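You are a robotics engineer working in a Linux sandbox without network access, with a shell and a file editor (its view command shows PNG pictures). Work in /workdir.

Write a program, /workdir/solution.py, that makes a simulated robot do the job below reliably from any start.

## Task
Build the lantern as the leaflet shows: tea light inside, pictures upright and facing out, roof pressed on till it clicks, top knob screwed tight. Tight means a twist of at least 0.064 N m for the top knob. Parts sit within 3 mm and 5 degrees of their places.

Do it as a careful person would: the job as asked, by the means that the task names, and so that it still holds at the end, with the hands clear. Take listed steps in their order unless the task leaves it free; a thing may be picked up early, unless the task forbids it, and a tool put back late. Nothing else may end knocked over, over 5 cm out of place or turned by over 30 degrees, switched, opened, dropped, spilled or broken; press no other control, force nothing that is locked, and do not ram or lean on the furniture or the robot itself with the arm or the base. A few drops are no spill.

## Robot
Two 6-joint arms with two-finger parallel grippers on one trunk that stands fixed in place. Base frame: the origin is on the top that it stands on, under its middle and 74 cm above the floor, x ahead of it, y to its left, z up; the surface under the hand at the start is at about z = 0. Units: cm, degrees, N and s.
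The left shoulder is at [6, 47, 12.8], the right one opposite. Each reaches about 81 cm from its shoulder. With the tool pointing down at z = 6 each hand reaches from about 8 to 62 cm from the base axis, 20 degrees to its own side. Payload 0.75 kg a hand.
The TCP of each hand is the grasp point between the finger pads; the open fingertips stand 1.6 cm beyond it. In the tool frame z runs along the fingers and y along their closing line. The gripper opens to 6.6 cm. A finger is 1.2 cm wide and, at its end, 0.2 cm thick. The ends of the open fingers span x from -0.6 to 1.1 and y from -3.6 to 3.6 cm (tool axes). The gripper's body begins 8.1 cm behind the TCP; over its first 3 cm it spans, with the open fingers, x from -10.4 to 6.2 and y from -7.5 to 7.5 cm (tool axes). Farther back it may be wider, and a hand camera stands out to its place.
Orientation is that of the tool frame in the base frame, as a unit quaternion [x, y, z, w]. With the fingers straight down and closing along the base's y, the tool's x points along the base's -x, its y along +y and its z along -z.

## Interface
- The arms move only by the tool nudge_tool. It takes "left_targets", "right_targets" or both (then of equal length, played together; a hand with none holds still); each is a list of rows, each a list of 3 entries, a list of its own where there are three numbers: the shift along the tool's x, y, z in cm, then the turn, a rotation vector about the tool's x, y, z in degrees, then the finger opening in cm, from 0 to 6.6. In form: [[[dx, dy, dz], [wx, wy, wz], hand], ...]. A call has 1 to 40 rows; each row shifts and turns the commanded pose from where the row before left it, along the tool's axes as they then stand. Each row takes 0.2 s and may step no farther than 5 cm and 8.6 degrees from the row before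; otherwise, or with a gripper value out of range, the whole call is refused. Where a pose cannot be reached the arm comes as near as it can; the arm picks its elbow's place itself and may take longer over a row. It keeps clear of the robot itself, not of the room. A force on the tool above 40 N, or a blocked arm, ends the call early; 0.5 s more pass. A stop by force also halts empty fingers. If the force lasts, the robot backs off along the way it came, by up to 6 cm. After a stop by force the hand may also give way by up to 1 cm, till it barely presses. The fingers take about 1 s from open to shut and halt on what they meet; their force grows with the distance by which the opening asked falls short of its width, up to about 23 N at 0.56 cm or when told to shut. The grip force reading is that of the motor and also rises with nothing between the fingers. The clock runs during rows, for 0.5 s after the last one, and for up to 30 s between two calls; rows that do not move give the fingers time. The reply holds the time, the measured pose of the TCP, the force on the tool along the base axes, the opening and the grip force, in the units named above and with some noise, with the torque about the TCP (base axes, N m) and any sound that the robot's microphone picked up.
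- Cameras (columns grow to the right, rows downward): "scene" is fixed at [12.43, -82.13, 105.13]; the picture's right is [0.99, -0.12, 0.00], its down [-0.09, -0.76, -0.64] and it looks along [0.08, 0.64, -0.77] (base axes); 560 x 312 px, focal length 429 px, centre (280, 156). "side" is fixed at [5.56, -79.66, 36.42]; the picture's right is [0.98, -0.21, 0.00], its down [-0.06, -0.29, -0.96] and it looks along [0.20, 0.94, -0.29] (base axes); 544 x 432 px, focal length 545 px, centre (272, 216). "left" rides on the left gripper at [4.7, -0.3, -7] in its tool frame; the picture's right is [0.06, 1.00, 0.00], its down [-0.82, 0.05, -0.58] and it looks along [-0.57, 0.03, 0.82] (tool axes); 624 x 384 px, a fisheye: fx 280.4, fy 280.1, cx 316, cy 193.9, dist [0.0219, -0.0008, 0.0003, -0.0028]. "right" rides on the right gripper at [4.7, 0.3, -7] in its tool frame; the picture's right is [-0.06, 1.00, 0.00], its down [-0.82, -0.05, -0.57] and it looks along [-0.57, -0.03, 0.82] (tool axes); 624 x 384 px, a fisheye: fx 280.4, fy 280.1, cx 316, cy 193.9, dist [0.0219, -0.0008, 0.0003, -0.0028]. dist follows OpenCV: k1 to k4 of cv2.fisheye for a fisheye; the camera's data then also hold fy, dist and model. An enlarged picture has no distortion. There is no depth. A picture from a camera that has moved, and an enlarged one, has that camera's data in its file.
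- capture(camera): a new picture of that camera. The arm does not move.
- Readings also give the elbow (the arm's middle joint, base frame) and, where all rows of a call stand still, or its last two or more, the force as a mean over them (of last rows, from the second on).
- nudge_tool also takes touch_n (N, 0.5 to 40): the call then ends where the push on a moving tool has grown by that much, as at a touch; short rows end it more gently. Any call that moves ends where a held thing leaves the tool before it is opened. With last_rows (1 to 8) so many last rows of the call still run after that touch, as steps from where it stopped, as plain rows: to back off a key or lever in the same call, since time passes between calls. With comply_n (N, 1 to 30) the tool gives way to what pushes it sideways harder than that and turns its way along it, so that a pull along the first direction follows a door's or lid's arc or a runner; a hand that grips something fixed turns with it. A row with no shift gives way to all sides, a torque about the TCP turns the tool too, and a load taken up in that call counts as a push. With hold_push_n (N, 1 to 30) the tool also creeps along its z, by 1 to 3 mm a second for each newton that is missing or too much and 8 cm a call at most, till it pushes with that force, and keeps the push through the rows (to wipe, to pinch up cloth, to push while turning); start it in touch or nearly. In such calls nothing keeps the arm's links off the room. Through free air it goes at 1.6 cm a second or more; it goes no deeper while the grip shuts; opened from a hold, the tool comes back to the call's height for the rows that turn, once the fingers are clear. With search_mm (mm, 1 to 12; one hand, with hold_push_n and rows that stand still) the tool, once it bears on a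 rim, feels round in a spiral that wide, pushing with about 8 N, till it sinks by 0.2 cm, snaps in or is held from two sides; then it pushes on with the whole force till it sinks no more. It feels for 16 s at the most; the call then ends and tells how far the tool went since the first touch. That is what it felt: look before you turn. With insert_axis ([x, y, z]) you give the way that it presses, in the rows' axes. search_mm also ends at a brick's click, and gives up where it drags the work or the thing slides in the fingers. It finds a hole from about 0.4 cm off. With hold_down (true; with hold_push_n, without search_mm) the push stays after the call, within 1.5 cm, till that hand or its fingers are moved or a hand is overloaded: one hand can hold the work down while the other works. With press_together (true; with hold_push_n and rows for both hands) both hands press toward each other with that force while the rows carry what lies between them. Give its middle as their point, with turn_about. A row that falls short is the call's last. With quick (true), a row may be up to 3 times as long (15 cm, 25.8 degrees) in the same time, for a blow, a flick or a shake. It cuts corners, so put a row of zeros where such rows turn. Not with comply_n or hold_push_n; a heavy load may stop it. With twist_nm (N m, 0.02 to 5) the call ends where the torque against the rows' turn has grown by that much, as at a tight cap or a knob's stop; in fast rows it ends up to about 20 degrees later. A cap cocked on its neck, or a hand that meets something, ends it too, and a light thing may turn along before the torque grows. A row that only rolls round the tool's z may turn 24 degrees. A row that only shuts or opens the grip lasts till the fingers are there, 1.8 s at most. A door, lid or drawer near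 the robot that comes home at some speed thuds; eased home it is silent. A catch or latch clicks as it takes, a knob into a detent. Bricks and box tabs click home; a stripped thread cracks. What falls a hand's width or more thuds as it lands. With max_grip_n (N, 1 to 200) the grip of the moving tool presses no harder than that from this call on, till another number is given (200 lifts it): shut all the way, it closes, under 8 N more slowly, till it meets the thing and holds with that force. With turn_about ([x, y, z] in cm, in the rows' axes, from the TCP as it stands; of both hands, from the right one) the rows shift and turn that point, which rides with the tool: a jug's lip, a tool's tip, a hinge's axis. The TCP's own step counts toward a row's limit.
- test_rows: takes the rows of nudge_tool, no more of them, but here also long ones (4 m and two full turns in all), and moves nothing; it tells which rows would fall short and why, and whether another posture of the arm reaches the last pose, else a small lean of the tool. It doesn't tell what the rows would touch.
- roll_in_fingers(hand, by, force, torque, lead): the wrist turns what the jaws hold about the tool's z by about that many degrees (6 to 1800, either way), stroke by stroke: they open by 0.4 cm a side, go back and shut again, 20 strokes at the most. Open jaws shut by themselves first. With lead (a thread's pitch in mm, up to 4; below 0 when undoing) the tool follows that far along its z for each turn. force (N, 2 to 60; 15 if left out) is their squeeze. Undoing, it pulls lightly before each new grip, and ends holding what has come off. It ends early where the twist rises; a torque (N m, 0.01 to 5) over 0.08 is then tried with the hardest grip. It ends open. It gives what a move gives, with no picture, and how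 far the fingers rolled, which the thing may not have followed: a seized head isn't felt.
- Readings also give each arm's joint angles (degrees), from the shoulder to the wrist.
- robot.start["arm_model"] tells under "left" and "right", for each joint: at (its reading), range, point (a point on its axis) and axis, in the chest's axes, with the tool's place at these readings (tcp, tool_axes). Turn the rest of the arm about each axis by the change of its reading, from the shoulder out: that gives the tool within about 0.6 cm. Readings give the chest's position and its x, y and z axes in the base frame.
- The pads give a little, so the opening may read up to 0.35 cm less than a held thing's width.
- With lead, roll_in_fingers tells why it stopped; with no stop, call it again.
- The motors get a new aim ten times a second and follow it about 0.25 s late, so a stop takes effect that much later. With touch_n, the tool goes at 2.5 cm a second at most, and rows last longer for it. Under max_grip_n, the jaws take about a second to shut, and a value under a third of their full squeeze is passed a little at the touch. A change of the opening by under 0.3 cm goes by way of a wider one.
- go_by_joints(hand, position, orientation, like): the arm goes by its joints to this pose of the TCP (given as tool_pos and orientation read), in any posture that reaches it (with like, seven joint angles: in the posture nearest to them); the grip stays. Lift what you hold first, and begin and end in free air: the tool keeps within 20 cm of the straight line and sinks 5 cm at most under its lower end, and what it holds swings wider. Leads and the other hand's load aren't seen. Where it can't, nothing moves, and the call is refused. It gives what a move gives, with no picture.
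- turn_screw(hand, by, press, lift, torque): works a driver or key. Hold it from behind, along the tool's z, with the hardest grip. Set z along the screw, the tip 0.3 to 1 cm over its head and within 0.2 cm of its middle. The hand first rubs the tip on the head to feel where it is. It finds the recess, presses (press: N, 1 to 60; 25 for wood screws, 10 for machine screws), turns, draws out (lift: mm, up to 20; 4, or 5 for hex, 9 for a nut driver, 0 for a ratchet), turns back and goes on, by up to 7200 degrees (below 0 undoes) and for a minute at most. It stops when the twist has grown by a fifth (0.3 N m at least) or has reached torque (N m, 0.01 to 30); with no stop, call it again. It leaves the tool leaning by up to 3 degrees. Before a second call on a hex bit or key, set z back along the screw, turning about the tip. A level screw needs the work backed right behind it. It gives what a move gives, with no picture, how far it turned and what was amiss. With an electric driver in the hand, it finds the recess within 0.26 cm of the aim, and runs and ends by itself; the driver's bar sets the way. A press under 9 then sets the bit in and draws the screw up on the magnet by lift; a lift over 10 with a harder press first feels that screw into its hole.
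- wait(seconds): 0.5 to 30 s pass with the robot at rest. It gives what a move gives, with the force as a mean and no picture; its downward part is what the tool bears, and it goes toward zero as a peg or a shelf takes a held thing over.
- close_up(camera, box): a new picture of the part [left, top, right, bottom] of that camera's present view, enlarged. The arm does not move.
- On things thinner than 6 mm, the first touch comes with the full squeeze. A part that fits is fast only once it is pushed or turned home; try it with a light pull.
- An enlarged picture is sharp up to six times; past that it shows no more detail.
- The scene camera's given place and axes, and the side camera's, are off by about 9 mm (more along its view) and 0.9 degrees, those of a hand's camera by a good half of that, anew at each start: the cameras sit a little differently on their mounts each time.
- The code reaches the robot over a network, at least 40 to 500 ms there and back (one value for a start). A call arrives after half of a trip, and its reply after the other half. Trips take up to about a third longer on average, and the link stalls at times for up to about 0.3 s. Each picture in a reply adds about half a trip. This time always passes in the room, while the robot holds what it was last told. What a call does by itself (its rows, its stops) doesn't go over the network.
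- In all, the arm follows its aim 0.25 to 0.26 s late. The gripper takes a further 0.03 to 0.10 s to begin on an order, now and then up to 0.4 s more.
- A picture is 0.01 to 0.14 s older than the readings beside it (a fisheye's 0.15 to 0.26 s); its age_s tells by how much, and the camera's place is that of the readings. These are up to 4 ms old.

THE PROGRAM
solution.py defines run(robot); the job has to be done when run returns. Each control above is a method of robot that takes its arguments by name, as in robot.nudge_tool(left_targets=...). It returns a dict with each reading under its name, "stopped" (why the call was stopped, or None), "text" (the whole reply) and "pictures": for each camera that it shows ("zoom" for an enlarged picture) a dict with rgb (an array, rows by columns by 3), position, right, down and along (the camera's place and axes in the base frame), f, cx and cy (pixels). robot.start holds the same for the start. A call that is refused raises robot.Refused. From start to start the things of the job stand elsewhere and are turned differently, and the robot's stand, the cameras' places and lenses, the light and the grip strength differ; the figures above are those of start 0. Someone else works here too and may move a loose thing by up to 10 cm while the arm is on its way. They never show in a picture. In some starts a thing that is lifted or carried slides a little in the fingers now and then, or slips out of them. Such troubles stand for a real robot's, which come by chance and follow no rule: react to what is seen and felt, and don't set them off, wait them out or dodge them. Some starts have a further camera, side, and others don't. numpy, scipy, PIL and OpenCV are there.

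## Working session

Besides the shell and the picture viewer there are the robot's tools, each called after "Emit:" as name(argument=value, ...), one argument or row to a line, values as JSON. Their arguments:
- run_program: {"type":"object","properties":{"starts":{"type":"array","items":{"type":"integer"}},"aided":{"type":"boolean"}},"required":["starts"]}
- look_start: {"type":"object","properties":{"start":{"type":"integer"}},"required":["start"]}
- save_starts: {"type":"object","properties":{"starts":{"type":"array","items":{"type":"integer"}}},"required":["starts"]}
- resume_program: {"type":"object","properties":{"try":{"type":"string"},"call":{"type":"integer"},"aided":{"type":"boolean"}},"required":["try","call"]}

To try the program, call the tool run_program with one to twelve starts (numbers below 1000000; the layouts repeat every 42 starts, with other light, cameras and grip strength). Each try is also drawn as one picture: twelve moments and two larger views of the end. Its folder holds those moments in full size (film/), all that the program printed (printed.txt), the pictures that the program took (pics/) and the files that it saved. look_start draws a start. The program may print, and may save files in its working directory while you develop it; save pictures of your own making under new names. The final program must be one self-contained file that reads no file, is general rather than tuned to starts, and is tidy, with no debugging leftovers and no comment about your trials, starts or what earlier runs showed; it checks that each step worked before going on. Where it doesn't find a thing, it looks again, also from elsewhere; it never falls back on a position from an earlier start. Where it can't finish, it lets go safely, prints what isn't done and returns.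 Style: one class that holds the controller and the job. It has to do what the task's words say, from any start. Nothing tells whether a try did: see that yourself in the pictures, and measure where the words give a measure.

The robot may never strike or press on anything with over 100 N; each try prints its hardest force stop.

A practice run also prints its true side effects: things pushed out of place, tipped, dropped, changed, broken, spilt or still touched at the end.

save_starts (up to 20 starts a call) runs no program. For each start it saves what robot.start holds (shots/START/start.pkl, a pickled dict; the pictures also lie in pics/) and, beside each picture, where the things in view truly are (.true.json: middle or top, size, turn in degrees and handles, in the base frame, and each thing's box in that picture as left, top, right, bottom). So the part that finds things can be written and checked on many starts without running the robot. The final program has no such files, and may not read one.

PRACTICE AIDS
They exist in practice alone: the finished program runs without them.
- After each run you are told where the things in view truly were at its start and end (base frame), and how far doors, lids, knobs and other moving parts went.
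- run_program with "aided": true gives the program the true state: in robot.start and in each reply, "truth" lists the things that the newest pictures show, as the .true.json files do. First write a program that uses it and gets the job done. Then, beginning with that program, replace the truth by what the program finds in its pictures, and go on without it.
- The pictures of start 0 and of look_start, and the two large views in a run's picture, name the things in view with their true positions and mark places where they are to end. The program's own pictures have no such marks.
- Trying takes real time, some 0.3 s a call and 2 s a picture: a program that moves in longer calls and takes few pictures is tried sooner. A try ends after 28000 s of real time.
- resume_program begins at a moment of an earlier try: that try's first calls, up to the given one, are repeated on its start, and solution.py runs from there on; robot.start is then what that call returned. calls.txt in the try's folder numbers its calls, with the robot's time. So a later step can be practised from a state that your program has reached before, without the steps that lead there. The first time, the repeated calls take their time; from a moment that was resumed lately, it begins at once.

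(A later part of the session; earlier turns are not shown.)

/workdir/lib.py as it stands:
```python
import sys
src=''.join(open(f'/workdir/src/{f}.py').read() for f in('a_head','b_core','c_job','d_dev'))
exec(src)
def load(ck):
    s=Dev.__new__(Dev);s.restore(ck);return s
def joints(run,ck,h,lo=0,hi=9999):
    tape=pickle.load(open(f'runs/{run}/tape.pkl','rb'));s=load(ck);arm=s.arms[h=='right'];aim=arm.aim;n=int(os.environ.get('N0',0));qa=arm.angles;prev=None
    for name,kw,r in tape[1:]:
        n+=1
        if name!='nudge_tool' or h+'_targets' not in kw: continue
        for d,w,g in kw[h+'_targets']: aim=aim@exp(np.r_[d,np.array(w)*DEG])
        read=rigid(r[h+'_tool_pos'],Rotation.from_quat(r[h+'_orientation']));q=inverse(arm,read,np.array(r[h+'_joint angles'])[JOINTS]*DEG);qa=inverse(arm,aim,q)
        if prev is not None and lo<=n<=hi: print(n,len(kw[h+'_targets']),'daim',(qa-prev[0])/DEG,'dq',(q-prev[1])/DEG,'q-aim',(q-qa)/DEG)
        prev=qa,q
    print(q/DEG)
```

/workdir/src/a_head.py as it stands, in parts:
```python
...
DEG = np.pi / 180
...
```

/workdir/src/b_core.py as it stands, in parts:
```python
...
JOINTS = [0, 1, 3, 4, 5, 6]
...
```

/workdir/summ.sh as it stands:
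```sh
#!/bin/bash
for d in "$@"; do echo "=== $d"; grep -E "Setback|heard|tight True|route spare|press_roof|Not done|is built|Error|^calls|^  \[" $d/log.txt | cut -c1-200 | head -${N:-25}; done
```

Emit:
run_program(
  starts=[41,59,66,67,69,70,71,74,75,76,77,83],
  aided=true,
)

```text
start 41: the program ran to its end; ended at 1215 s after 718 calls; force stops 0; side effects: none; picture: runs/037_start41/film.png
truly, at the start (base frame, cm): electric tea light middle [13.2, 11.9, 2.0], turned 34.0 degrees; picture panel middle [29.5, 40.0, 4.4], turned -90.0 degrees; picture panel middle [29.5, 30.0, 4.4], turned -90.0 degrees; picture panel middle [29.5, 0.0, 4.4], turned -90.0 degrees; picture panel middle [29.5, -10.0, 4.4], turned -90.0 degrees; lantern roof middle [32.4, 54.6, 2.8], turned 134.0 degrees; top knob middle [45.0, -7.6, 1.7], turned 51.0 degrees; lantern frame middle [24.5, 15.0, 5.1], turned -90.0 degrees; leaflet middle [44.9, 22.9, 13.3], turned -91.0 degrees
truly, at the end (base frame, cm): electric tea light middle [24.5, 15.1, 3.8], turned 32.0 degrees; picture panel middle [24.5, 11.2, 5.8], turned 0.0 degrees; picture panel middle [20.7, 15.1, 5.8], turned -91.0 degrees; picture panel middle [24.5, 18.8, 5.8], turned 179.0 degrees; picture panel middle [28.3, 15.0, 5.8], turned 89.0 degrees; lantern roof middle [24.5, 15.0, 11.9], turned 179.0 degrees; top knob middle [24.5, 15.0, 15.4], turned -71.0 degrees; leaflet middle [44.9, 22.9, 13.3], turned -91.0 degrees; lantern frame middle [24.5, 15.0, 5.1], turned -91.0 degrees; stock carton middle [61.5, -39.0, 5.5], turned -85.0 degrees
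The lantern is built.
calls 718 pictures 132 cpu 71 clock 1215.3

start 59: the program ran to its end; ended at 947 s after 663 calls; force stops 0; side effects: none; picture: runs/037_start59/film.png
truly, at the start (base frame, cm): electric tea light middle [22.2, 42.2, 2.0], turned 10.0 degrees; picture panel middle [29.5, 40.0, 4.4], turned -90.0 degrees; picture panel middle [29.5, 30.0, 4.4], turned -90.0 degrees; picture panel middle [29.5, 0.0, 4.4], turned -90.0 degrees; picture panel middle [29.5, -10.0, 4.4], turned -90.0 degrees; lantern roof middle [17.4, 28.8, 2.8], turned -148.0 degrees; top knob middle [35.5, 6.9, 1.7], turned -90.0 degrees; stock carton middle [61.5, -39.0, 5.5], turned -85.0 degrees; lantern frame middle [24.5, 15.0, 5.1], turned -90.0 degrees
truly, at the end (base frame, cm): electric tea light middle [24.5, 15.0, 3.8], turned -124.0 degrees; picture panel middle [24.5, 18.8, 5.8], turned 180.0 degrees; picture panel middle [28.3, 15.0, 5.8], turned 90.0 degrees; picture panel middle [24.5, 11.2, 5.8], turned 0.0 degrees; picture panel middle [20.7, 15.0, 5.8], turned -90.0 degrees; lantern roof middle [24.5, 15.0, 11.9], turned -90.0 degrees; top knob middle [24.5, 15.0, 15.4], turned 150.0 degrees; lantern frame middle [24.5, 15.0, 5.1], turned -90.0 degrees; stock carton middle [61.5, -39.0, 5.5], turned -85.0 degrees
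Setback: the roof is not where it was
The lantern is built.
calls 663 pictures 128 cpu 57 clock 946.5

start 66: the program ran to its end; ended at 1068 s after 610 calls; force stops 0; side effects: none; picture: runs/037_start66/film.png
truly, at the start (base frame, cm): electric tea light middle [19.2, -15.7, 2.0], turned 175.0 degrees; picture panel middle [29.5, 25.0, 4.4], turned -90.0 degrees; picture panel middle [29.5, 15.0, 4.4], turned -90.0 degrees; picture panel middle [29.5, -15.0, 4.4], turned -90.0 degrees; picture panel middle [29.5, -25.0, 4.4], turned -90.0 degrees; lantern roof middle [6.8, 27.2, 2.8], turned 71.0 degrees; top knob middle [37.6, 7.5, 1.7], turned -20.0 degrees; leaflet middle [53.6, 7.7, 13.3], turned -99.0 degrees; lantern frame middle [24.5, 0.0, 5.1], turned -90.0 degrees
truly, at the end (base frame, cm): electric tea light middle [24.6, 0.0, 3.8], turned 175.0 degrees; picture panel middle [24.6, 3.8, 5.8], turned 179.0 degrees; picture panel middle [28.3, 0.0, 5.8], turned 89.0 degrees; picture panel middle [24.5, -3.8, 5.8], turned -1.0 degrees; picture panel middle [20.7, 0.1, 5.8], turned -91.0 degrees; lantern roof middle [24.5, 0.0, 11.9], turned 89.0 degrees; top knob middle [24.5, 0.0, 15.4], turned -12.0 degrees
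The lantern is built.
calls 610 pictures 125 cpu 59 clock 1068.2

start 67: the program ran to its end; ended at 996 s after 692 calls; force stops 0; side effects: none; picture: runs/037_start67/film.png
truly, at the start (base frame, cm): electric tea light middle [11.2, -6.8, 2.0], turned -132.0 degrees; picture panel middle [29.5, 30.0, 4.4], turned -90.0 degrees; picture panel middle [29.5, 20.0, 4.4], turned -90.0 degrees; picture panel middle [29.5, -10.0, 4.4], turned -90.0 degrees; picture panel middle [29.5, -20.0, 4.4], turned -90.0 degrees; lantern roof middle [17.3, 30.4, 2.8], turned -135.0 degrees; top knob middle [33.0, 2.2, 1.7], turned -16.0 degrees; lantern frame middle [24.5, 5.0, 5.1], turned -90.0 degrees; leaflet middle [56.4, -1.9, 13.3], turned -82.0 degrees
truly, at the end (base frame, cm): electric tea light middle [24.6, 5.0, 3.8], turned 21.0 degrees; picture panel middle [24.6, 8.8, 5.8], turned 179.0 degrees; picture panel middle [28.3, 5.0, 5.8], turned 89.0 degrees; picture panel middle [24.5, 1.2, 5.8], turned -1.0 degrees; picture panel middle [20.7, 5.1, 5.8], turned -91.0 degrees; lantern roof middle [24.5, 5.0, 11.9], turned -91.0 degrees; top knob middle [24.5, 5.0, 15.4], turned -173.0 degrees; lantern frame middle [24.5, 5.0, 5.1], turned -91.0 degrees; stock carton middle [61.5, -49.0, 5.5], turned -85.0 degrees
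The lantern is built.
calls 692 pictures 130 cpu 67 clock 995.8

start 69: the program ran to its end; ended at 1003 s after 641 calls; force stops 0; side effects: none; picture: runs/037_start69/film.png
truly, at the start (base frame, cm): electric tea light middle [35.7, 15.4, 2.0], turned 8.0 degrees; picture panel middle [29.5, 35.0, 4.4], turned -90.0 degrees; picture panel middle [29.5, 25.0, 4.4], turned -90.0 degrees; picture panel middle [29.5, -5.0, 4.4], turned -90.0 degrees; picture panel middle [29.5, -15.0, 4.4], turned -90.0 degrees; lantern roof middle [34.6, 50.0, 2.8], turned 113.0 degrees; top knob middle [36.5, -0.9, 1.7], turned 77.0 degrees; leaflet middle [50.8, 15.6, 13.3], turned -88.0 degrees; lantern frame middle [24.5, 10.0, 5.1], turned -90.0 degrees
truly, at the end (base frame, cm): electric tea light middle [24.5, 10.1, 3.8], turned -40.0 degrees; picture panel middle [24.4, 6.2, 5.8], turned -1.0 degrees; picture panel middle [24.5, 13.8, 5.8], turned 179.0 degrees; picture panel middle [28.3, 10.0, 5.8], turned 89.0 degrees; picture panel middle [20.7, 10.1, 5.8], turned -91.0 degrees; lantern roof middle [24.5, 10.0, 11.9], turned 89.0 degrees; top knob middle [24.5, 10.0, 15.4], turned 63.0 degrees; lantern frame middle [24.5, 10.0, 5.1], turned -91.0 degrees; leaflet middle [50.8, 15.6, 13.3], turned -88.0 degrees; stock carton middle [61.5, -44.0, 5.5], turned -85.0 degrees
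The lantern is built.
calls 641 pictures 128 cpu 62 clock 1003.0

start 70: the program ran to its end; ended at 1108 s after 660 calls; force stops 0; side effects: none; picture: runs/037_start70/film.png
truly, at the start (base frame, cm): electric tea light middle [35.5, 24.4, 2.0], turned 100.0 degrees; picture panel middle [29.5, 30.0, 4.4], turned -90.0 degrees; picture panel middle [29.5, 20.0, 4.4], turned -90.0 degrees; picture panel middle [29.5, -10.0, 4.4], turned -90.0 degrees; picture panel middle [29.5, -20.0, 4.4], turned -90.0 degrees; lantern roof middle [21.6, 42.9, 2.8], turned -111.0 degrees; top knob middle [18.8, 25.2, 1.7], turned 82.0 degrees; lantern frame middle [24.5, 5.0, 5.1], turned -90.0 degrees; filament spool middle [61.5, 59.0, 3.3], turned 36.0 degrees; leaflet middle [55.3, 13.1, 13.3], turned -100.0 degrees
truly, at the end (base frame, cm): electric tea light middle [24.6, 5.0, 3.8], turned -81.0 degrees; picture panel middle [24.5, 8.8, 5.8], turned 179.0 degrees; picture panel middle [28.3, 5.0, 5.8], turned 89.0 degrees; picture panel middle [24.5, 1.2, 5.8], turned -1.0 degrees; picture panel middle [20.7, 5.0, 5.8], turned -91.0 degrees; lantern roof middle [24.5, 5.0, 11.9], turned -91.0 degrees; top knob middle [24.5, 5.0, 15.4], turned 152.0 degrees; lantern frame middle [24.5, 5.0, 5.1], turned -91.0 degrees; leaflet middle [55.3, 13.1, 13.3], turned -100.0 degrees
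The lantern is built.
calls 660 pictures 130 cpu 62 clock 1107.9

start 71: the program ran to its end; ended at 978 s after 718 calls; force stops 0; side effects: none; picture: runs/037_start71/film.png
truly, at the start (base frame, cm): electric tea light middle [24.7, 35.4, 2.0], turned 169.0 degrees; picture panel middle [24.5, 25.0, 4.4], turned -90.0 degrees; picture panel middle [24.5, 15.0, 4.4], turned -90.0 degrees; picture panel middle [24.5, -15.0, 4.4], turned -90.0 degrees; picture panel middle [24.5, -25.0, 4.4], turned -90.0 degrees; lantern roof middle [2.7, 15.1, 2.8], turned -73.0 degrees; top knob middle [1.9, -9.1, 1.7], turned 153.0 degrees; leaflet middle [52.8, 0.7, 13.3], turned -101.0 degrees; lantern frame middle [19.5, 0.0, 5.1], turned -90.0 degrees
truly, at the end (base frame, cm): electric tea light middle [19.5, -0.1, 3.8], turned 138.0 degrees; picture panel middle [19.5, 3.8, 5.8], turned 179.0 degrees; picture panel middle [23.3, -0.1, 5.8], turned 89.0 degrees; picture panel middle [19.4, -3.8, 5.8], turned -1.0 degrees; picture panel middle [15.7, 0.0, 5.8], turned -91.0 degrees; lantern roof middle [19.5, 0.0, 11.9], turned -91.0 degrees; top knob middle [19.5, 0.0, 15.4], turned 126.0 degrees; stock carton middle [56.5, -54.0, 5.5], turned -85.0 degrees; filament spool middle [56.5, 54.0, 3.3], turned 36.0 degrees
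Setback: the frame can't be seen in its place
The lantern is built.
calls 718 pictures 137 cpu 61 clock 977.8

start 74: the program ran to its end; ended at 1270 s after 705 calls; force stops 0; side effects: none; picture: runs/037_start74/film.png
truly, at the start (base frame, cm): electric tea light middle [12.1, 1.8, 2.0], turned -151.0 degrees; picture panel middle [29.5, 40.0, 4.4], turned -90.0 degrees; picture panel middle [29.5, 30.0, 4.4], turned -90.0 degrees; picture panel middle [29.5, 0.0, 4.4], turned -90.0 degrees; picture panel middle [29.5, -10.0, 4.4], turned -90.0 degrees; lantern roof middle [10.4, 30.6, 2.8], turned -29.0 degrees; top knob middle [25.8, -12.6, 1.7], turned -125.0 degrees; lantern frame middle [24.5, 15.0, 5.1], turned -90.0 degrees; leaflet middle [49.9, 19.7, 13.3], turned -107.0 degrees
truly, at the end (base frame, cm): electric tea light middle [24.6, 15.0, 3.8], turned 178.0 degrees; picture panel middle [24.6, 11.2, 5.8], turned 0.0 degrees; picture panel middle [20.8, 15.0, 5.8], turned -90.0 degrees; picture panel middle [28.4, 14.9, 5.8], turned 90.0 degrees; picture panel middle [24.6, 18.8, 5.8], turned -180.0 degrees; lantern roof middle [24.6, 14.9, 11.9], turned 90.0 degrees; top knob middle [24.6, 14.9, 15.4], turned -50.0 degrees; lantern frame middle [24.6, 14.9, 5.1], turned -90.0 degrees; leaflet middle [49.9, 19.7, 13.3], turned -107.0 degrees; stock carton middle [61.5, -39.0, 5.5], turned -85.0 degrees
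The lantern is built.
calls 705 pictures 133 cpu 63 clock 1269.3

start 75: the program ran to its end; ended at 1004 s after 663 calls; force stops 0; side effects: none; picture: runs/037_start75/film.png
truly, at the start (base frame, cm): electric tea light middle [15.6, -10.2, 2.0], turned 37.0 degrees; picture panel middle [29.5, 30.0, 4.4], turned -90.0 degrees; picture panel middle [29.5, 20.0, 4.4], turned -90.0 degrees; picture panel middle [29.5, -10.0, 4.4], turned -90.0 degrees; picture panel middle [29.5, -20.0, 4.4], turned -90.0 degrees; lantern roof middle [28.1, 52.5, 2.8], turned -103.0 degrees; top knob middle [35.3, -6.6, 1.7], turned 29.0 degrees; leaflet middle [53.3, 13.0, 13.3], turned -103.0 degrees; lantern frame middle [24.5, 5.0, 5.1], turned -90.0 degrees
truly, at the end (base frame, cm): electric tea light middle [24.5, 5.0, 3.8], turned 126.0 degrees; picture panel middle [24.5, 8.8, 5.8], turned 179.0 degrees; picture panel middle [28.3, 4.9, 5.8], turned 89.0 degrees; picture panel middle [24.4, 1.2, 5.8], turned -1.0 degrees; picture panel middle [20.7, 5.1, 5.8], turned -91.0 degrees; lantern roof middle [24.5, 5.0, 11.9], turned -91.0 degrees; top knob middle [24.5, 5.0, 15.4], turned -65.0 degrees; lantern frame middle [24.5, 5.0, 5.1], turned -91.0 degrees; leaflet middle [53.3, 13.0, 13.3], turned -103.0 degrees
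Setback: the roof is not where it was
The lantern is built.
calls 663 pictures 133 cpu 65 clock 1004.3

start 76: the program ran to its end; ended at 912 s after 653 calls; force stops 0; side effects: none; picture: runs/037_start76/film.png
truly, at the start (base frame, cm): electric tea light middle [40.6, 31.9, 2.0], turned -147.0 degrees; picture panel middle [24.5, 35.0, 4.4], turned -90.0 degrees; picture panel middle [24.5, 25.0, 4.4], turned -90.0 degrees; picture panel middle [24.5, -5.0, 4.4], turned -90.0 degrees; picture panel middle [24.5, -15.0, 4.4], turned -90.0 degrees; lantern roof middle [26.0, 49.7, 2.8], turned 78.0 degrees; top knob middle [29.9, 21.1, 1.7], turned -165.0 degrees; stock carton middle [56.5, -44.0, 5.5], turned -85.0 degrees; lantern frame middle [19.5, 10.0, 5.1], turned -90.0 degrees
truly, at the end (base frame, cm): electric tea light middle [19.5, 10.0, 3.8], turned -146.0 degrees; picture panel middle [19.5, 13.8, 5.8], turned 180.0 degrees; picture panel middle [23.3, 10.0, 5.8], turned 90.0 degrees; picture panel middle [19.5, 6.2, 5.8], turned 0.0 degrees; picture panel middle [15.7, 10.0, 5.8], turned -90.0 degrees; lantern roof middle [19.6, 10.0, 11.9], turned 90.0 degrees; top knob middle [19.6, 10.0, 15.4], turned -98.0 degrees; lantern frame middle [19.6, 10.0, 5.1], turned -90.0 degrees; stock carton middle [56.5, -44.0, 5.5], turned -85.0 degrees
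The lantern is built.
calls 653 pictures 127 cpu 56 clock 911.9

start 77: the program ran to its end; ended at 1030 s after 637 calls; force stops 0; side effects: none; picture: runs/037_start77/film.png
truly, at the start (base frame, cm): electric tea light middle [7.2, -18.8, 2.0], turned -40.0 degrees; picture panel middle [24.5, 25.0, 4.4], turned -90.0 degrees; picture panel middle [24.5, 15.0, 4.4], turned -90.0 degrees; picture panel middle [24.5, -15.0, 4.4], turned -90.0 degrees; picture panel middle [24.5, -25.0, 4.4], turned -90.0 degrees; lantern roof middle [8.3, 31.3, 2.8], turned 43.0 degrees; top knob middle [31.9, -28.8, 1.7], turned 142.0 degrees; filament spool middle [56.5, 54.0, 3.3], turned 36.0 degrees; stock carton middle [56.5, -54.0, 5.5], turned -85.0 degrees; leaflet middle [44.7, 7.1, 13.3], turned -93.0 degrees
truly, at the end (base frame, cm): electric tea light middle [19.5, -0.1, 3.8], turned -40.0 degrees; picture panel middle [19.5, 3.8, 5.8], turned 179.0 degrees; picture panel middle [23.3, -0.1, 5.8], turned 89.0 degrees; picture panel middle [19.5, -3.8, 5.8], turned -1.0 degrees; picture panel middle [15.7, 0.0, 5.8], turned -91.0 degrees; lantern roof middle [19.5, 0.0, 11.9], turned 89.0 degrees; top knob middle [19.5, 0.0, 15.4], turned -4.0 degrees; leaflet middle [44.7, 7.1, 13.3], turned -93.0 degrees; stock carton middle [56.5, -54.0, 5.5], turned -85.0 degrees; filament spool middle [56.5, 54.0, 3.3], turned 36.0 degrees; lantern frame middle [19.5, 0.0, 5.1], turned -91.0 degrees
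The lantern is built.
calls 637 pictures 127 cpu 64 clock 1029.7

start 83: the program ran to its end; ended at 998 s after 687 calls; force stops 0; side effects: none; picture: runs/037_start83/film.png
truly, at the start (base frame, cm): electric tea light middle [13.3, 11.9, 2.0], turned 33.0 degrees; picture panel middle [29.5, 40.0, 4.4], turned -90.0 degrees; picture panel middle [29.5, 30.0, 4.4], turned -90.0 degrees; picture panel middle [29.5, 0.0, 4.4], turned -90.0 degrees; picture panel middle [29.5, -10.0, 4.4], turned -90.0 degrees; lantern roof middle [32.4, 54.5, 2.8], turned 134.0 degrees; top knob middle [45.0, -7.6, 1.7], turned 51.0 degrees; leaflet middle [44.9, 22.9, 13.3], turned -91.0 degrees; lantern frame middle [24.5, 15.0, 5.1], turned -90.0 degrees; stock carton middle [61.5, -39.0, 5.5], turned -85.0 degrees
truly, at the end (base frame, cm): electric tea light middle [24.5, 15.0, 3.8], turned 22.0 degrees; picture panel middle [24.5, 18.7, 5.8], turned 180.0 degrees; picture panel middle [28.3, 15.0, 5.8], turned 90.0 degrees; picture panel middle [24.5, 11.2, 5.8], turned 0.0 degrees; picture panel middle [20.7, 15.0, 5.8], turned -90.0 degrees; lantern roof middle [24.5, 15.0, 11.9], turned 180.0 degrees; top knob middle [24.5, 15.0, 15.4], turned -86.0 degrees; leaflet middle [44.9, 22.9, 13.3], turned -91.0 degrees; lantern frame middle [24.5, 15.0, 5.1], turned -90.0 degrees; stock carton middle [61.5, -39.0, 5.5], turned -85.0 degrees
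Setback: the tea light is not where it was
The lantern is built.
calls 687 pictures 134 cpu 70 clock 998.2
```

```bash
cd /workdir; N=14 ./summ.sh runs/037_* | grep -v "^calls\|is built" | cut -c1-150; grep -n "Setback" runs/037_start71/log.txt
```

```text
=== runs/037_start41
  route spare left -3.0
  [339] nudge_tool: None heard: snap
     twists 12 16 12 12 17 14 tips [-0.05  0.02  4.93] tight True
=== runs/037_start59
       raise RuntimeError(f"the {thing.name} is not where it was")
   RuntimeError: the roof is not where it was
Setback: the roof is not where it was
  [332] nudge_tool: None heard: snap
     twists 19 14 17 16 tips [-0.02 -0.06  5.23] tight True
=== runs/037_start66
  route spare right -0.4
  [321] nudge_tool: None heard: snap
     twists 15 12 12 23 tips [ 0.01 -0.01  4.94] tight True
=== runs/037_start67
  [321] nudge_tool: None heard: snap
     twists 16 15 28 tips [-0.05 -0.07  5.03] tight True
=== runs/037_start69
  route spare right -0.4
  [321] nudge_tool: None heard: snap
  [366] nudge_tool: None heard: pop
## [379] press_roof
  [389] nudge_tool: None heard: snap
     twists 18 19 14 20 14 tips [0.04 0.05 5.09] tight True
=== runs/037_start70
  route spare left -1.6
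  route spare right -0.9
  [336] nudge_tool: None heard: snap
     twists 12 17 15 13 35 tips [0.01 0.06 4.98] tight True
=== runs/037_start71
  route spare right -0.7
  [338] nudge_tool: None heard: snap
       raise RuntimeError("the frame can't be seen in its place")
   RuntimeError: the frame can't be seen in its place
Setback: the frame can't be seen in its place
     twists 16 12 12 14 15 tips [-0.05  0.02  5.19] tight True
=== runs/037_start74
  route spare left -0.5
  [332] nudge_tool: None heard: snap
  [500] nudge_tool: None heard: pop
## [501] press_roof
  [512] nudge_tool: None heard: snap
     twists 1 7 7 3 8 11 11 10 11 12 14 13 12 14 14 14 15 24 tips [-0.05 -0.08  4.95] tight True
=== runs/037_start75
  route spare right -0.6
  route spare left -0.5
       raise RuntimeError(f"the {thing.name} is not where it was")
   RuntimeError: the roof is not where it was
Setback: the roof is not where it was
  [322] nudge_tool: None heard: snap
     twists 15 tips [-0.04 -0.11  5.17] tight True
=== runs/037_start76
  route spare right -0.5
  [331] nudge_tool: None heard: snap
     twists 15 tips [ 0.03 -0.03  5.03] tight True
=== runs/037_start77
  route spare right -0.7
  [320] nudge_tool: None heard: snap
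     twists 16 14 15 tips [ 0.01 -0.1   5.06] tight True
=== runs/037_start83
       raise RuntimeError(f"the {thing.name} is not where it was")
   RuntimeError: the tea light is not where it was
Setback: the tea light is not where it was
  [321] nudge_tool: None heard: snap
     twists 16 16 16 13 18 24 tips [ 0.   -0.01  5.15] tight True
657:Setback: the frame can't be seen in its place
```

```bash
cd /workdir && sed -n 622,690p runs/037_start71/log.txt | grep -v "^   *File\|^     *\(self\|raise\|try\|ok =\|~\|\^\)" | cut -c1-170; grep -n -B6 -A3 "route spare left -3.0" runs/037_start41/log.txt | cut -c1-170
```

```text
   W[438] top knob True [ 0.05 -0.06  0.79 -1.79  0.95 90.37] hand [ 0.24 -0.    1.64] [ -0.39   0.5  -57.29]
   caught True 0.74
   TRUE top knob [19.5, -0.1, 16.1] yaw -144.0 tilt 0
== checkpoint s8 call 439 clock 580.2
   TRUE electric tea light [19.5, 0.0, 3.8] yaw 138.0 tilt 0
   TRUE picture panel [19.5, 3.7, 5.8] yaw 180.0 tilt 0
   TRUE picture panel [23.3, -0.1, 5.8] yaw 90.0 tilt 0
   TRUE picture panel [19.5, -3.9, 5.8] yaw 0.0 tilt 0
   TRUE picture panel [15.7, -0.1, 5.8] yaw -90.0 tilt 0
   TRUE lantern roof [19.5, -0.1, 11.9] yaw -90.0 tilt 0
   TRUE top knob [19.5, -0.1, 16.1] yaw -144.0 tilt 0
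   TRUE lantern frame [19.5, -0.1, 5.1] yaw -90.0 tilt 0
   m[441] l f619 roof      NO sup 0.30 n 151 chi 3 [ 0.01 -0.09  0.37 -0.59 -0.12 -0.97]
   m[441] l f619 top knob  NO sup 0.15 n 51 chi 4 [-0.8  -0.16  0.81  1.41 -0.37  0.28]
   m[442] r f802 frame     NO sup 0.53 n 203 chi 1 [-0.11  0.03  0.09 -0.65 -0.12 -0.41]
   m[442] r f802 roof      NO sup 0.07 n 196 chi 0 [-0.01  0.01 -0.   -0.01 -0.    0.02]
   m[442] r f802 top knob  NO sup 0.05 n 37 chi 1 [-0.06 -0.12  0.28  0.48 -0.38  0.  ]
   y", line 1541, in go
       super().wind_back(arm); print('   thread left', round(s.thread_left(), 2))
       if not self.watch(arm, self.knob):
   RuntimeError: the frame can't be seen in its place
   
Setback: the frame can't be seen in its place
== checkpoint b442 call 442 clock 585.0
   TRUE electric tea light [19.5, 0.9, 4.8] yaw 139.0 tilt 15
   TRUE picture panel [19.5, 5.0, 5.7] yaw -180.0 tilt 15
   TRUE picture panel [23.3, 1.3, 6.7] yaw 90.0 tilt 15
   TRUE picture panel [19.5, -2.4, 7.6] yaw 0.0 tilt 15
   TRUE picture panel [15.7, 1.3, 6.7] yaw -90.0 tilt 15
   TRUE lantern roof [19.5, 2.9, 12.6] yaw -90.0 tilt 15
   TRUE top knob [19.5, 3.9, 16.7] yaw -145.0 tilt 15
   TRUE lantern frame [19.5, 1.1, 6.1] yaw -90.0 tilt 15
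    st[443]  1.00 off [-0.05  0.16  0.51  0.39  0.13  0.1 ] lag [0.08 0.02 0.64] F [-2.2, 7.3, -3.7] 3.98
    st[444]  1.00 off [0.05 0.07 1.72 0.23 0.11 0.39] lag [0.01 0.01 0.43] F [-2.1, 9.4, -4.7] 3.98
    st[445]  1.00 off [ 0.06  0.02  1.15 -0.07 -0.09  0.04] lag [-0.05 -0.01  0.28] F [-3.9, 11.1, -5.1] 3.98
    st[446]  1.00 off [ 0.04  0.08  2.04  0.09 -0.07  0.08] lag [-0.06 -0.08  0.39] F [-2.8, 12.1, -4.8] 3.98
    st[447]  1.00 off [-0.   -0.02  1.11 -0.32 -0.04  0.04] lag [-0.06 -0.06  0.28] F [-3.1, 12.6, -6.1] 3.98
    st[448]  1.00 off [-0.01 -0.04  2.25 -0.33 -0.03  0.09] lag [-0.05 -0.03  0.15] F [-4.2, 13.5, -6.4] 3.98
   m[449] l f280 fingers   ok sup 0.96 n 48 chi 0 [ 0.04 -0.   -0.04  0.06 -0.02  0.02]
   m[449] l f280 frame     NO sup 0.17 n 146 chi 2 [ 0.19 -0.16  0.86 -0.9  -0.19  0.72]
   m[449] l f280 rack      ok sup 0.84 n 218 chi 0 [ 0.01 -0.11  0.07 -0.06  0.05 -0.01]
   m[450] r f280 fingers   ok sup 0.93 n 48 chi 0 [ 0.02 -0.   -0.05 -0.01  0.04 -0.04]
   m[450] r f280 frame     ok sup 0.94 n 178 chi 0 [-0.02  0.04  0.06 -0.06 -0.03 -0.03]
   m[450] r f280 rack      ok sup 0.88 n 108 chi 1 [-0.02 -0.02 -0.08 -0.18 -0.04  0.01]
   m[450] r f280 rack      ok sup 0.97 n 18 chi 2 [ 0.07  0.12  0.02 -0.06 -0.08  0.06]
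   m[452] l f863 frame     ok sup 0.68 n 53 chi 3 [ 0.11 -0.08 -0.41  0.76 -1.77 -0.11]
   m[452] l f863 roof      NO sup 0.90 n 183 chi 46 [-0.02 -0.05  0.59 -0.44 -0.15  0.09]
   m[452] l f863 top knob  ok sup 0.94 n 185 chi 18 [ 0.1   0.06  0.88  0.99 -1.43  0.01]
   m[453] r f769 frame     ok sup 0.94 n 208 chi 1 [-0.03  0.01 -0.02  0.13  0.15 -0.01]
   m[453] r f769 roof      ok sup 0.92 n 221 chi 2 [-0.02 -0.02 -0.03  0.07 -0.04  0.09]
   WIDE top knob
   m[453] r f769 top knob  ok sup 0.90 n 229 chi 4 [ 0.04  0.2  -0.57 -1.22  0.24  0.  ]
   W[453] top knob True [-0.21  0.04  0.93 -0.81 -0.35 90.42] hand [-0.31 -0.32  7.74] [  0.4   -0.32 -57.29]
   m[455] l f791 roof      ok sup 0.98 n 206 chi 1 [-0.04  0.    0.24 -0.19  0.33 -0.05]
   m[455] l f791 top knob  ok sup 0.96 n 188 chi 8 [-0.06 -0.15  0.07  0.58 -0.32  0.01]
   m[456] r f793 frame     ok sup 0.93 n 206 chi 0 [-0.    0.01 -0.    0.03  0.08  0.02]
2-## [0] look_out left [14. 14. 25.]
3-   m[2] l f280 fingers   ok sup 0.96 n 48 chi 1 [0.34 0.32 0.18 0.05 0.03 0.1 ]
4-   m[2] l f280 frame     ok sup 0.92 n 637 chi 3 [-0.19 -0.14 -0.15 -1.98 -0.92  2.74]
5-   m[2] l f280 top knob  ok sup 0.88 n 227 chi 0 [-0.32  0.03 -0.02  0.1  -0.   -0.14]
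6-   m[2] l f280 tea light ok sup 0.84 n 147 chi 2 [-0.81  0.01  0.12 -0.43  0.11  0.01]
7-## [2] look_out left [26. 16. 22.]
8:  route spare left -3.0
9-   m[5] l f280 fingers   ok sup 0.90 n 48 chi 0 [-0.    0.   -0.    0.07 -0.06  0.06]
10-   m[5] l f280 frame     ok sup 0.84 n 595 chi 2 [ 0.09 -0.68 -0.01 -0.39 -0.59 -0.06]
11-   m[5] l f280 rack      ok sup 0.69 n 290 chi 1 [ 0.32 -0.77  0.09 -0.22 -0.14  1.32]
```

```bash
cd /workdir && cat > an28.py <<'E'
from lib import *
run,lo,hi,h=sys.argv[1],int(sys.argv[2]),int(sys.argv[3]),sys.argv[4]
tape=pickle.load(open(f'{run}/tape.pkl','rb'))
for n,(name,kw,r) in enumerate(tape):
    if lo<=n<=hi:
        k=kw.get(h+'_targets'); t=[x for x in r.get('truth') or [] if 'knob' in x['name']]
        if name=='nudge_tool':
            R=Rotation.from_quat(r[h+'_orientation']).as_matrix()
            print(n,len(k) if k else 'other',np.array(r[h+'_tool_pos']),'z',R[:2,2]/DEG,'q',np.array(r[h+'_joint angles'])[JOINTS],'F',r[h+'_wrist_force'],r[h+'_opening'])
        else: print(n,name,[(x['centre'],x['tilt']) for x in t])
E
python3 an28.py runs/037_start71 418 449 left | cut -c1-190; grep -n "catch_thread\|caught" runs/037_start71/log.txt; python3 ovs.py runs/037_start71 437 438 441 442 2>&1 | tail -1 || true; cat ovs.py
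```

```text
418 2 [19.55  0.97 16.4 ] z [-1.39  2.77] q [ 73.4  27.3  63.5   0.5  92.3 135. ] F [2.0, -6.2, 4.9] 2.48
419 2 [19.6   0.98 16.32] z [-1.45  2.87] q [ 73.3  27.3  63.6   0.6  92.1 134.9] F [-1.4, 3.4, -0.5] 2.48
420 2 [19.67  1.01 16.3 ] z [-1.45  2.87] q [ 73.2  27.3  63.6   0.6  92.1 134.8] F [-0.6, 0.5, 3.2] 2.48
421 2 [19.68  0.95 16.16] z [-1.33  2.68] q [ 73.2  27.3  63.9   0.6  91.8 134.8] F [-0.2, -0.8, 3.6] 2.48
422 2 [19.78  0.94 16.05] z [-1.53  2.55] q [ 73.   27.4  64.    0.8  91.5 134.8] F [0.8, -3.3, 8.4] 2.48
423 7 [19.85  0.92 16.05] z [-1.5   2.31] q [ 73.   27.3  64.1   0.8  91.2 105.3] F [-1.2, 4.5, 2.0] 2.48
424 2 [19.85  0.9  16.05] z [-1.5   2.31] q [ 73.   27.3  64.1   0.8  91.2 105.2] F [-3.3, 7.3, 2.6] 2.48
425 7 [19.88  0.75 16.02] z [-1.18  2.04] q [73.1 27.4 63.9  0.6 91.  75.1] F [-2.1, 7.8, 3.2] 2.48
426 2 [19.89  0.74 16.02] z [-1.18  2.04] q [73.1 27.4 63.9  0.6 91.  75.1] F [2.1, -4.3, 11.4] 2.48
427 7 [19.84  0.62 16.  ] z [-0.98  2.25] q [73.3 27.7 63.5  0.3 91.2 45.4] F [1.8, -3.1, 11.7] 2.48
428 2 [19.84  0.62 15.99] z [-0.67  2.06] q [73.3 27.6 63.8  0.1 90.9 45.4] F [2.8, -6.7, 14.5] 2.48
429 7 [19.75  0.55 15.97] z [-0.7   1.82] q [73.5 27.6 63.8  0.1 90.6 15.6] F [0.6, 1.6, 9.4] 2.48
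430 2 [19.75  0.55 15.95] z [-0.51  1.2 ] q [73.5 27.  64.7  0.1 89.6 15. ] F [2.6, -5.2, 16.2] 2.48
431 7 [19.65  0.48 15.94] z [-0.59  1.21] q [ 73.6  27.1  64.7   0.2  89.6 -14.4] F [1.4, -0.6, 13.1] 2.48
432 2 [19.65  0.48 15.93] z [-0.58  0.88] q [ 73.5  26.8  65.1   0.2  89.1 -14.6] F [3.7, -6.6, 15.2] 2.49
433 7 [19.53  0.48 15.93] z [-0.69  0.92] q [ 73.6  26.8  65.1   0.4  89.2 -44.6] F [1.3, -6.1, 15.2] 2.48
434 7 [19.45  0.56 15.9 ] z [-0.58  0.79] q [ 73.7  26.5  65.6   0.3  88.9 -74.3] F [-0.2, 2.5, 9.9] 2.48
435 7 [19.4   0.66 15.85] z [-0.7   0.79] q [  73.7   26.2   66.2    0.3   88.5 -104.5] F [-0.7, 2.0, 9.2] 2.48
436 7 [19.41  0.78 15.86] z [-0.53  0.72] q [  73.7   25.9   66.7    0.2   88.3 -134.5] F [0.6, 0.5, 11.5] 2.48
437 close_up [([19.5, -0.1, 16.1], 0)]
438 close_up [([19.5, -0.1, 16.1], 0)]
439 3 [19.3   0.79 15.25] z [-0.91  1.53] q [  73.8   26.5   66.9    0.4   88.3 -134.8] F [0.2, -1.8, 3.6] 3.98
440 21 [18.99  0.79 15.22] z [-1.16  1.89] q [74.1 26.7 66.7  0.5 88.8 -0.4] F [1.3, -6.0, 1.9] 3.98
441 close_up [([19.5, 3.9, 16.7], 15)]
442 close_up [([19.5, 3.9, 16.7], 15)]
443 2 [18.94  0.95 15.73] z [-1.29  2.27] q [74.1 26.7 65.8  0.6 90.3 -0.2] F [-2.2, 7.3, -3.7] 3.98
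444 2 [19.04  0.86 16.94] z [-1.28  2.11] q [74.  26.6 63.5  0.6 92.3 -0.2] F [-2.1, 9.4, -4.7] 3.98
445 2 [19.1   0.88 18.09] z [-1.19  2.04] q [73.9 26.7 61.2  0.6 94.5 -0.2] F [-3.9, 11.1, -5.1] 3.98
446 2 [19.08  0.94 18.98] z [-1.21  2.2 ] q [73.9 26.7 59.5  0.6 96.3 -0.2] F [-2.8, 12.1, -4.8] 3.98
447 2 [19.08  0.92 20.09] z [-1.16  1.88] q [73.9 26.9 57.1  0.6 98.3 -0.1] F [-3.1, 12.6, -6.1] 3.98
448 2 [19.07  0.9  21.22] z [-1.16  1.88] q [ 73.9  27.1  54.5   0.6 100.6  -0.1] F [-4.2, 13.5, -6.4] 3.98
449 capture [([19.5, 0.0, 16.1], 0)]
595:## [411] catch_thread
623:   caught True 0.74
ValueError: max() iterable argument is empty
import sys,glob
from PIL import Image
run=sys.argv[1]; ns=[int(x) for x in sys.argv[2:]]
fs=[f for n in ns for f in glob.glob(f'runs/{run}/ov/{n:04d}_*.jpg')]
ims=[Image.open(f) for f in fs]; ims=[im.resize((int(im.width*440/im.height),440)) if im.width<1.3*im.height else im for im in ims]
w=max(i.width for i in ims); h=max(i.height for i in ims); c=min(len(ims),3 if w<500 else 2)
W=Image.new('RGB',(w*c,h*((len(ims)+c-1)//c)))
for i,im in enumerate(ims): W.paste(im,((i%c)*w,(i//c)*h))
W.save('/tmp/v.png'); print([f.split('/')[-1] for f in fs])
```

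```bash
cd /workdir && python3 ovs.py 037_start71 437 438 441 442 449 450; sed -n 595,622p runs/037_start71/log.txt | cut -c1-150
```

```text
['0437_left.jpg', '0438_right.jpg', '0441_left.jpg', '0442_right.jpg', '0449_left.jpg', '0450_right.jpg']
## [411] catch_thread
## [411] line_up
    st[412] -1.40 off [-0.01 -0.05  2.99  0.09  0.08  0.1 ] lag [-0.12  0.14 -0.37] F [0.1, 0.8, 2.5] 2.48
    st[413] -0.65 off [-0.01 -0.02  2.27  0.19  0.02 -0.03] lag [-0.13  0.15 -0.3 ] F [0.5, -3.3, 4.7] 2.48
    st[414] -0.22 off [-0.04 -0.03  2.04  0.19  0.03 -0.04] lag [-0.14  0.19 -0.3 ] F [0.8, -3.0, 3.9] 2.48
    st[415] -0.20 off [-0.05  0.02  1.58  0.01 -0.26 -0.22] lag [-0.08  0.21 -0.03] F [1.3, -5.4, 3.5] 2.48
   m[416] l f619 roof      ok sup 1.00 n 156 chi 0 [ 0.02  0.06 -0.04  0.22 -0.1  -0.07]
   m[416] l f619 top knob  ok sup 0.71 n 122 chi 0 [ 0.01 -0.01 -0.01 -0.2   0.01 -0.01]
   m[417] r f778 frame     ok sup 0.89 n 201 chi 1 [-0.01 -0.01 -0.02 -0.14  0.06 -0.2 ]
   m[417] r f778 roof      ok sup 0.97 n 220 chi 3 [-0.01  0.02  0.06  0.02  0.03  0.11]
   m[417] r f778 top knob  ok sup 0.78 n 159 chi 0 [ 0.04  0.02 -0.07 -0.2  -1.27  0.01]
   W[417] top knob True [-0.09  0.04  1.59 -0.34 -0.23 -0.03] hand [0.25 0.01 1.67] [ -1.16   0.47 -57.28]
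    st[418] -0.25 off [-0.05  0.11  1.26 -0.23 -0.01 -0.06] lag [-0.    0.18  0.02] F [2.0, -6.2, 4.9] 2.48
    st[419] -0.21 off [-0.02  0.07  1.17 -0.13 -0.08 -0.06] lag [ 0.02  0.17 -0.11] F [-1.4, 3.4, -0.5] 2.48
    st[420] -0.20 off [ 0.04  0.02  1.15 -0.13 -0.08 -0.06] lag [-0.01  0.13 -0.29] F [-0.6, 0.5, 3.2] 2.48
    st[421] -0.20 off [-0.01 -0.02  1.02 -0.32  0.04 -0.07] lag [-0.02  0.18 -0.35] F [-0.2, -0.8, 3.6] 2.48
    st[422] -0.20 off [ 0.02 -0.11  0.91 -0.21  0.24  0.12] lag [-0.12  0.2  -0.44] F [0.8, -3.3, 8.4] 2.48
    st[424] -0.15 off [ 0.11 -0.01  0.93  0.03  0.64  0.5 ] lag [-0.16  0.11 -0.61] F [-3.3, 7.3, 2.6] 2.48
    st[426] -0.15 off [ 0.12  0.02  0.92 -0.05  0.68  0.22] lag [-0.22  0.13 -0.76] F [2.1, -4.3, 11.4] 2.48
    st[428] -0.00 off [0.08 0.09 0.9  0.37 0.52 0.23] lag [-0.27  0.11 -0.76] F [2.8, -6.7, 14.5] 2.48
    st[430] -0.15 off [ 0.03  0.13  0.86  0.25  0.24 -0.3 ] lag [-0.33  0.07 -0.9 ] F [2.6, -5.2, 16.2] 2.48
    st[432] -0.00 off [0.01 0.14 0.85 0.53 0.4  0.05] lag [-0.42  0.11 -0.89] F [3.7, -6.6, 15.2] 2.49
   m[437] l f603 roof      ok sup 0.97 n 147 chi 1 [ 0.06 -0.07  0.09 -0.16 -0.04 -0.43]
   m[437] l f603 top knob  ok sup 0.83 n 138 chi 0 [-0.03 -0.    0.18  0.59 -2.91 -0.03]
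   m[438] r f804 frame     ok sup 0.87 n 201 chi 5 [ 0.06 -0.12 -0.01  0.1   0.26 -0.  ]
   m[438] r f804 roof      ok sup 0.98 n 200 chi 3 [ 0.03 -0.03  0.03 -0.01  0.06  0.03]
   m[438] r f804 top knob  ok sup 0.95 n 26 chi 3 [ 0.04 -0.02  0.03  0.08 -0.04  0.  ]
   W[438] top knob True [ 0.05 -0.06  0.79 -1.79  0.95 90.37] hand [ 0.24 -0.    1.64] [ -0.39   0.5  -57.29]
```

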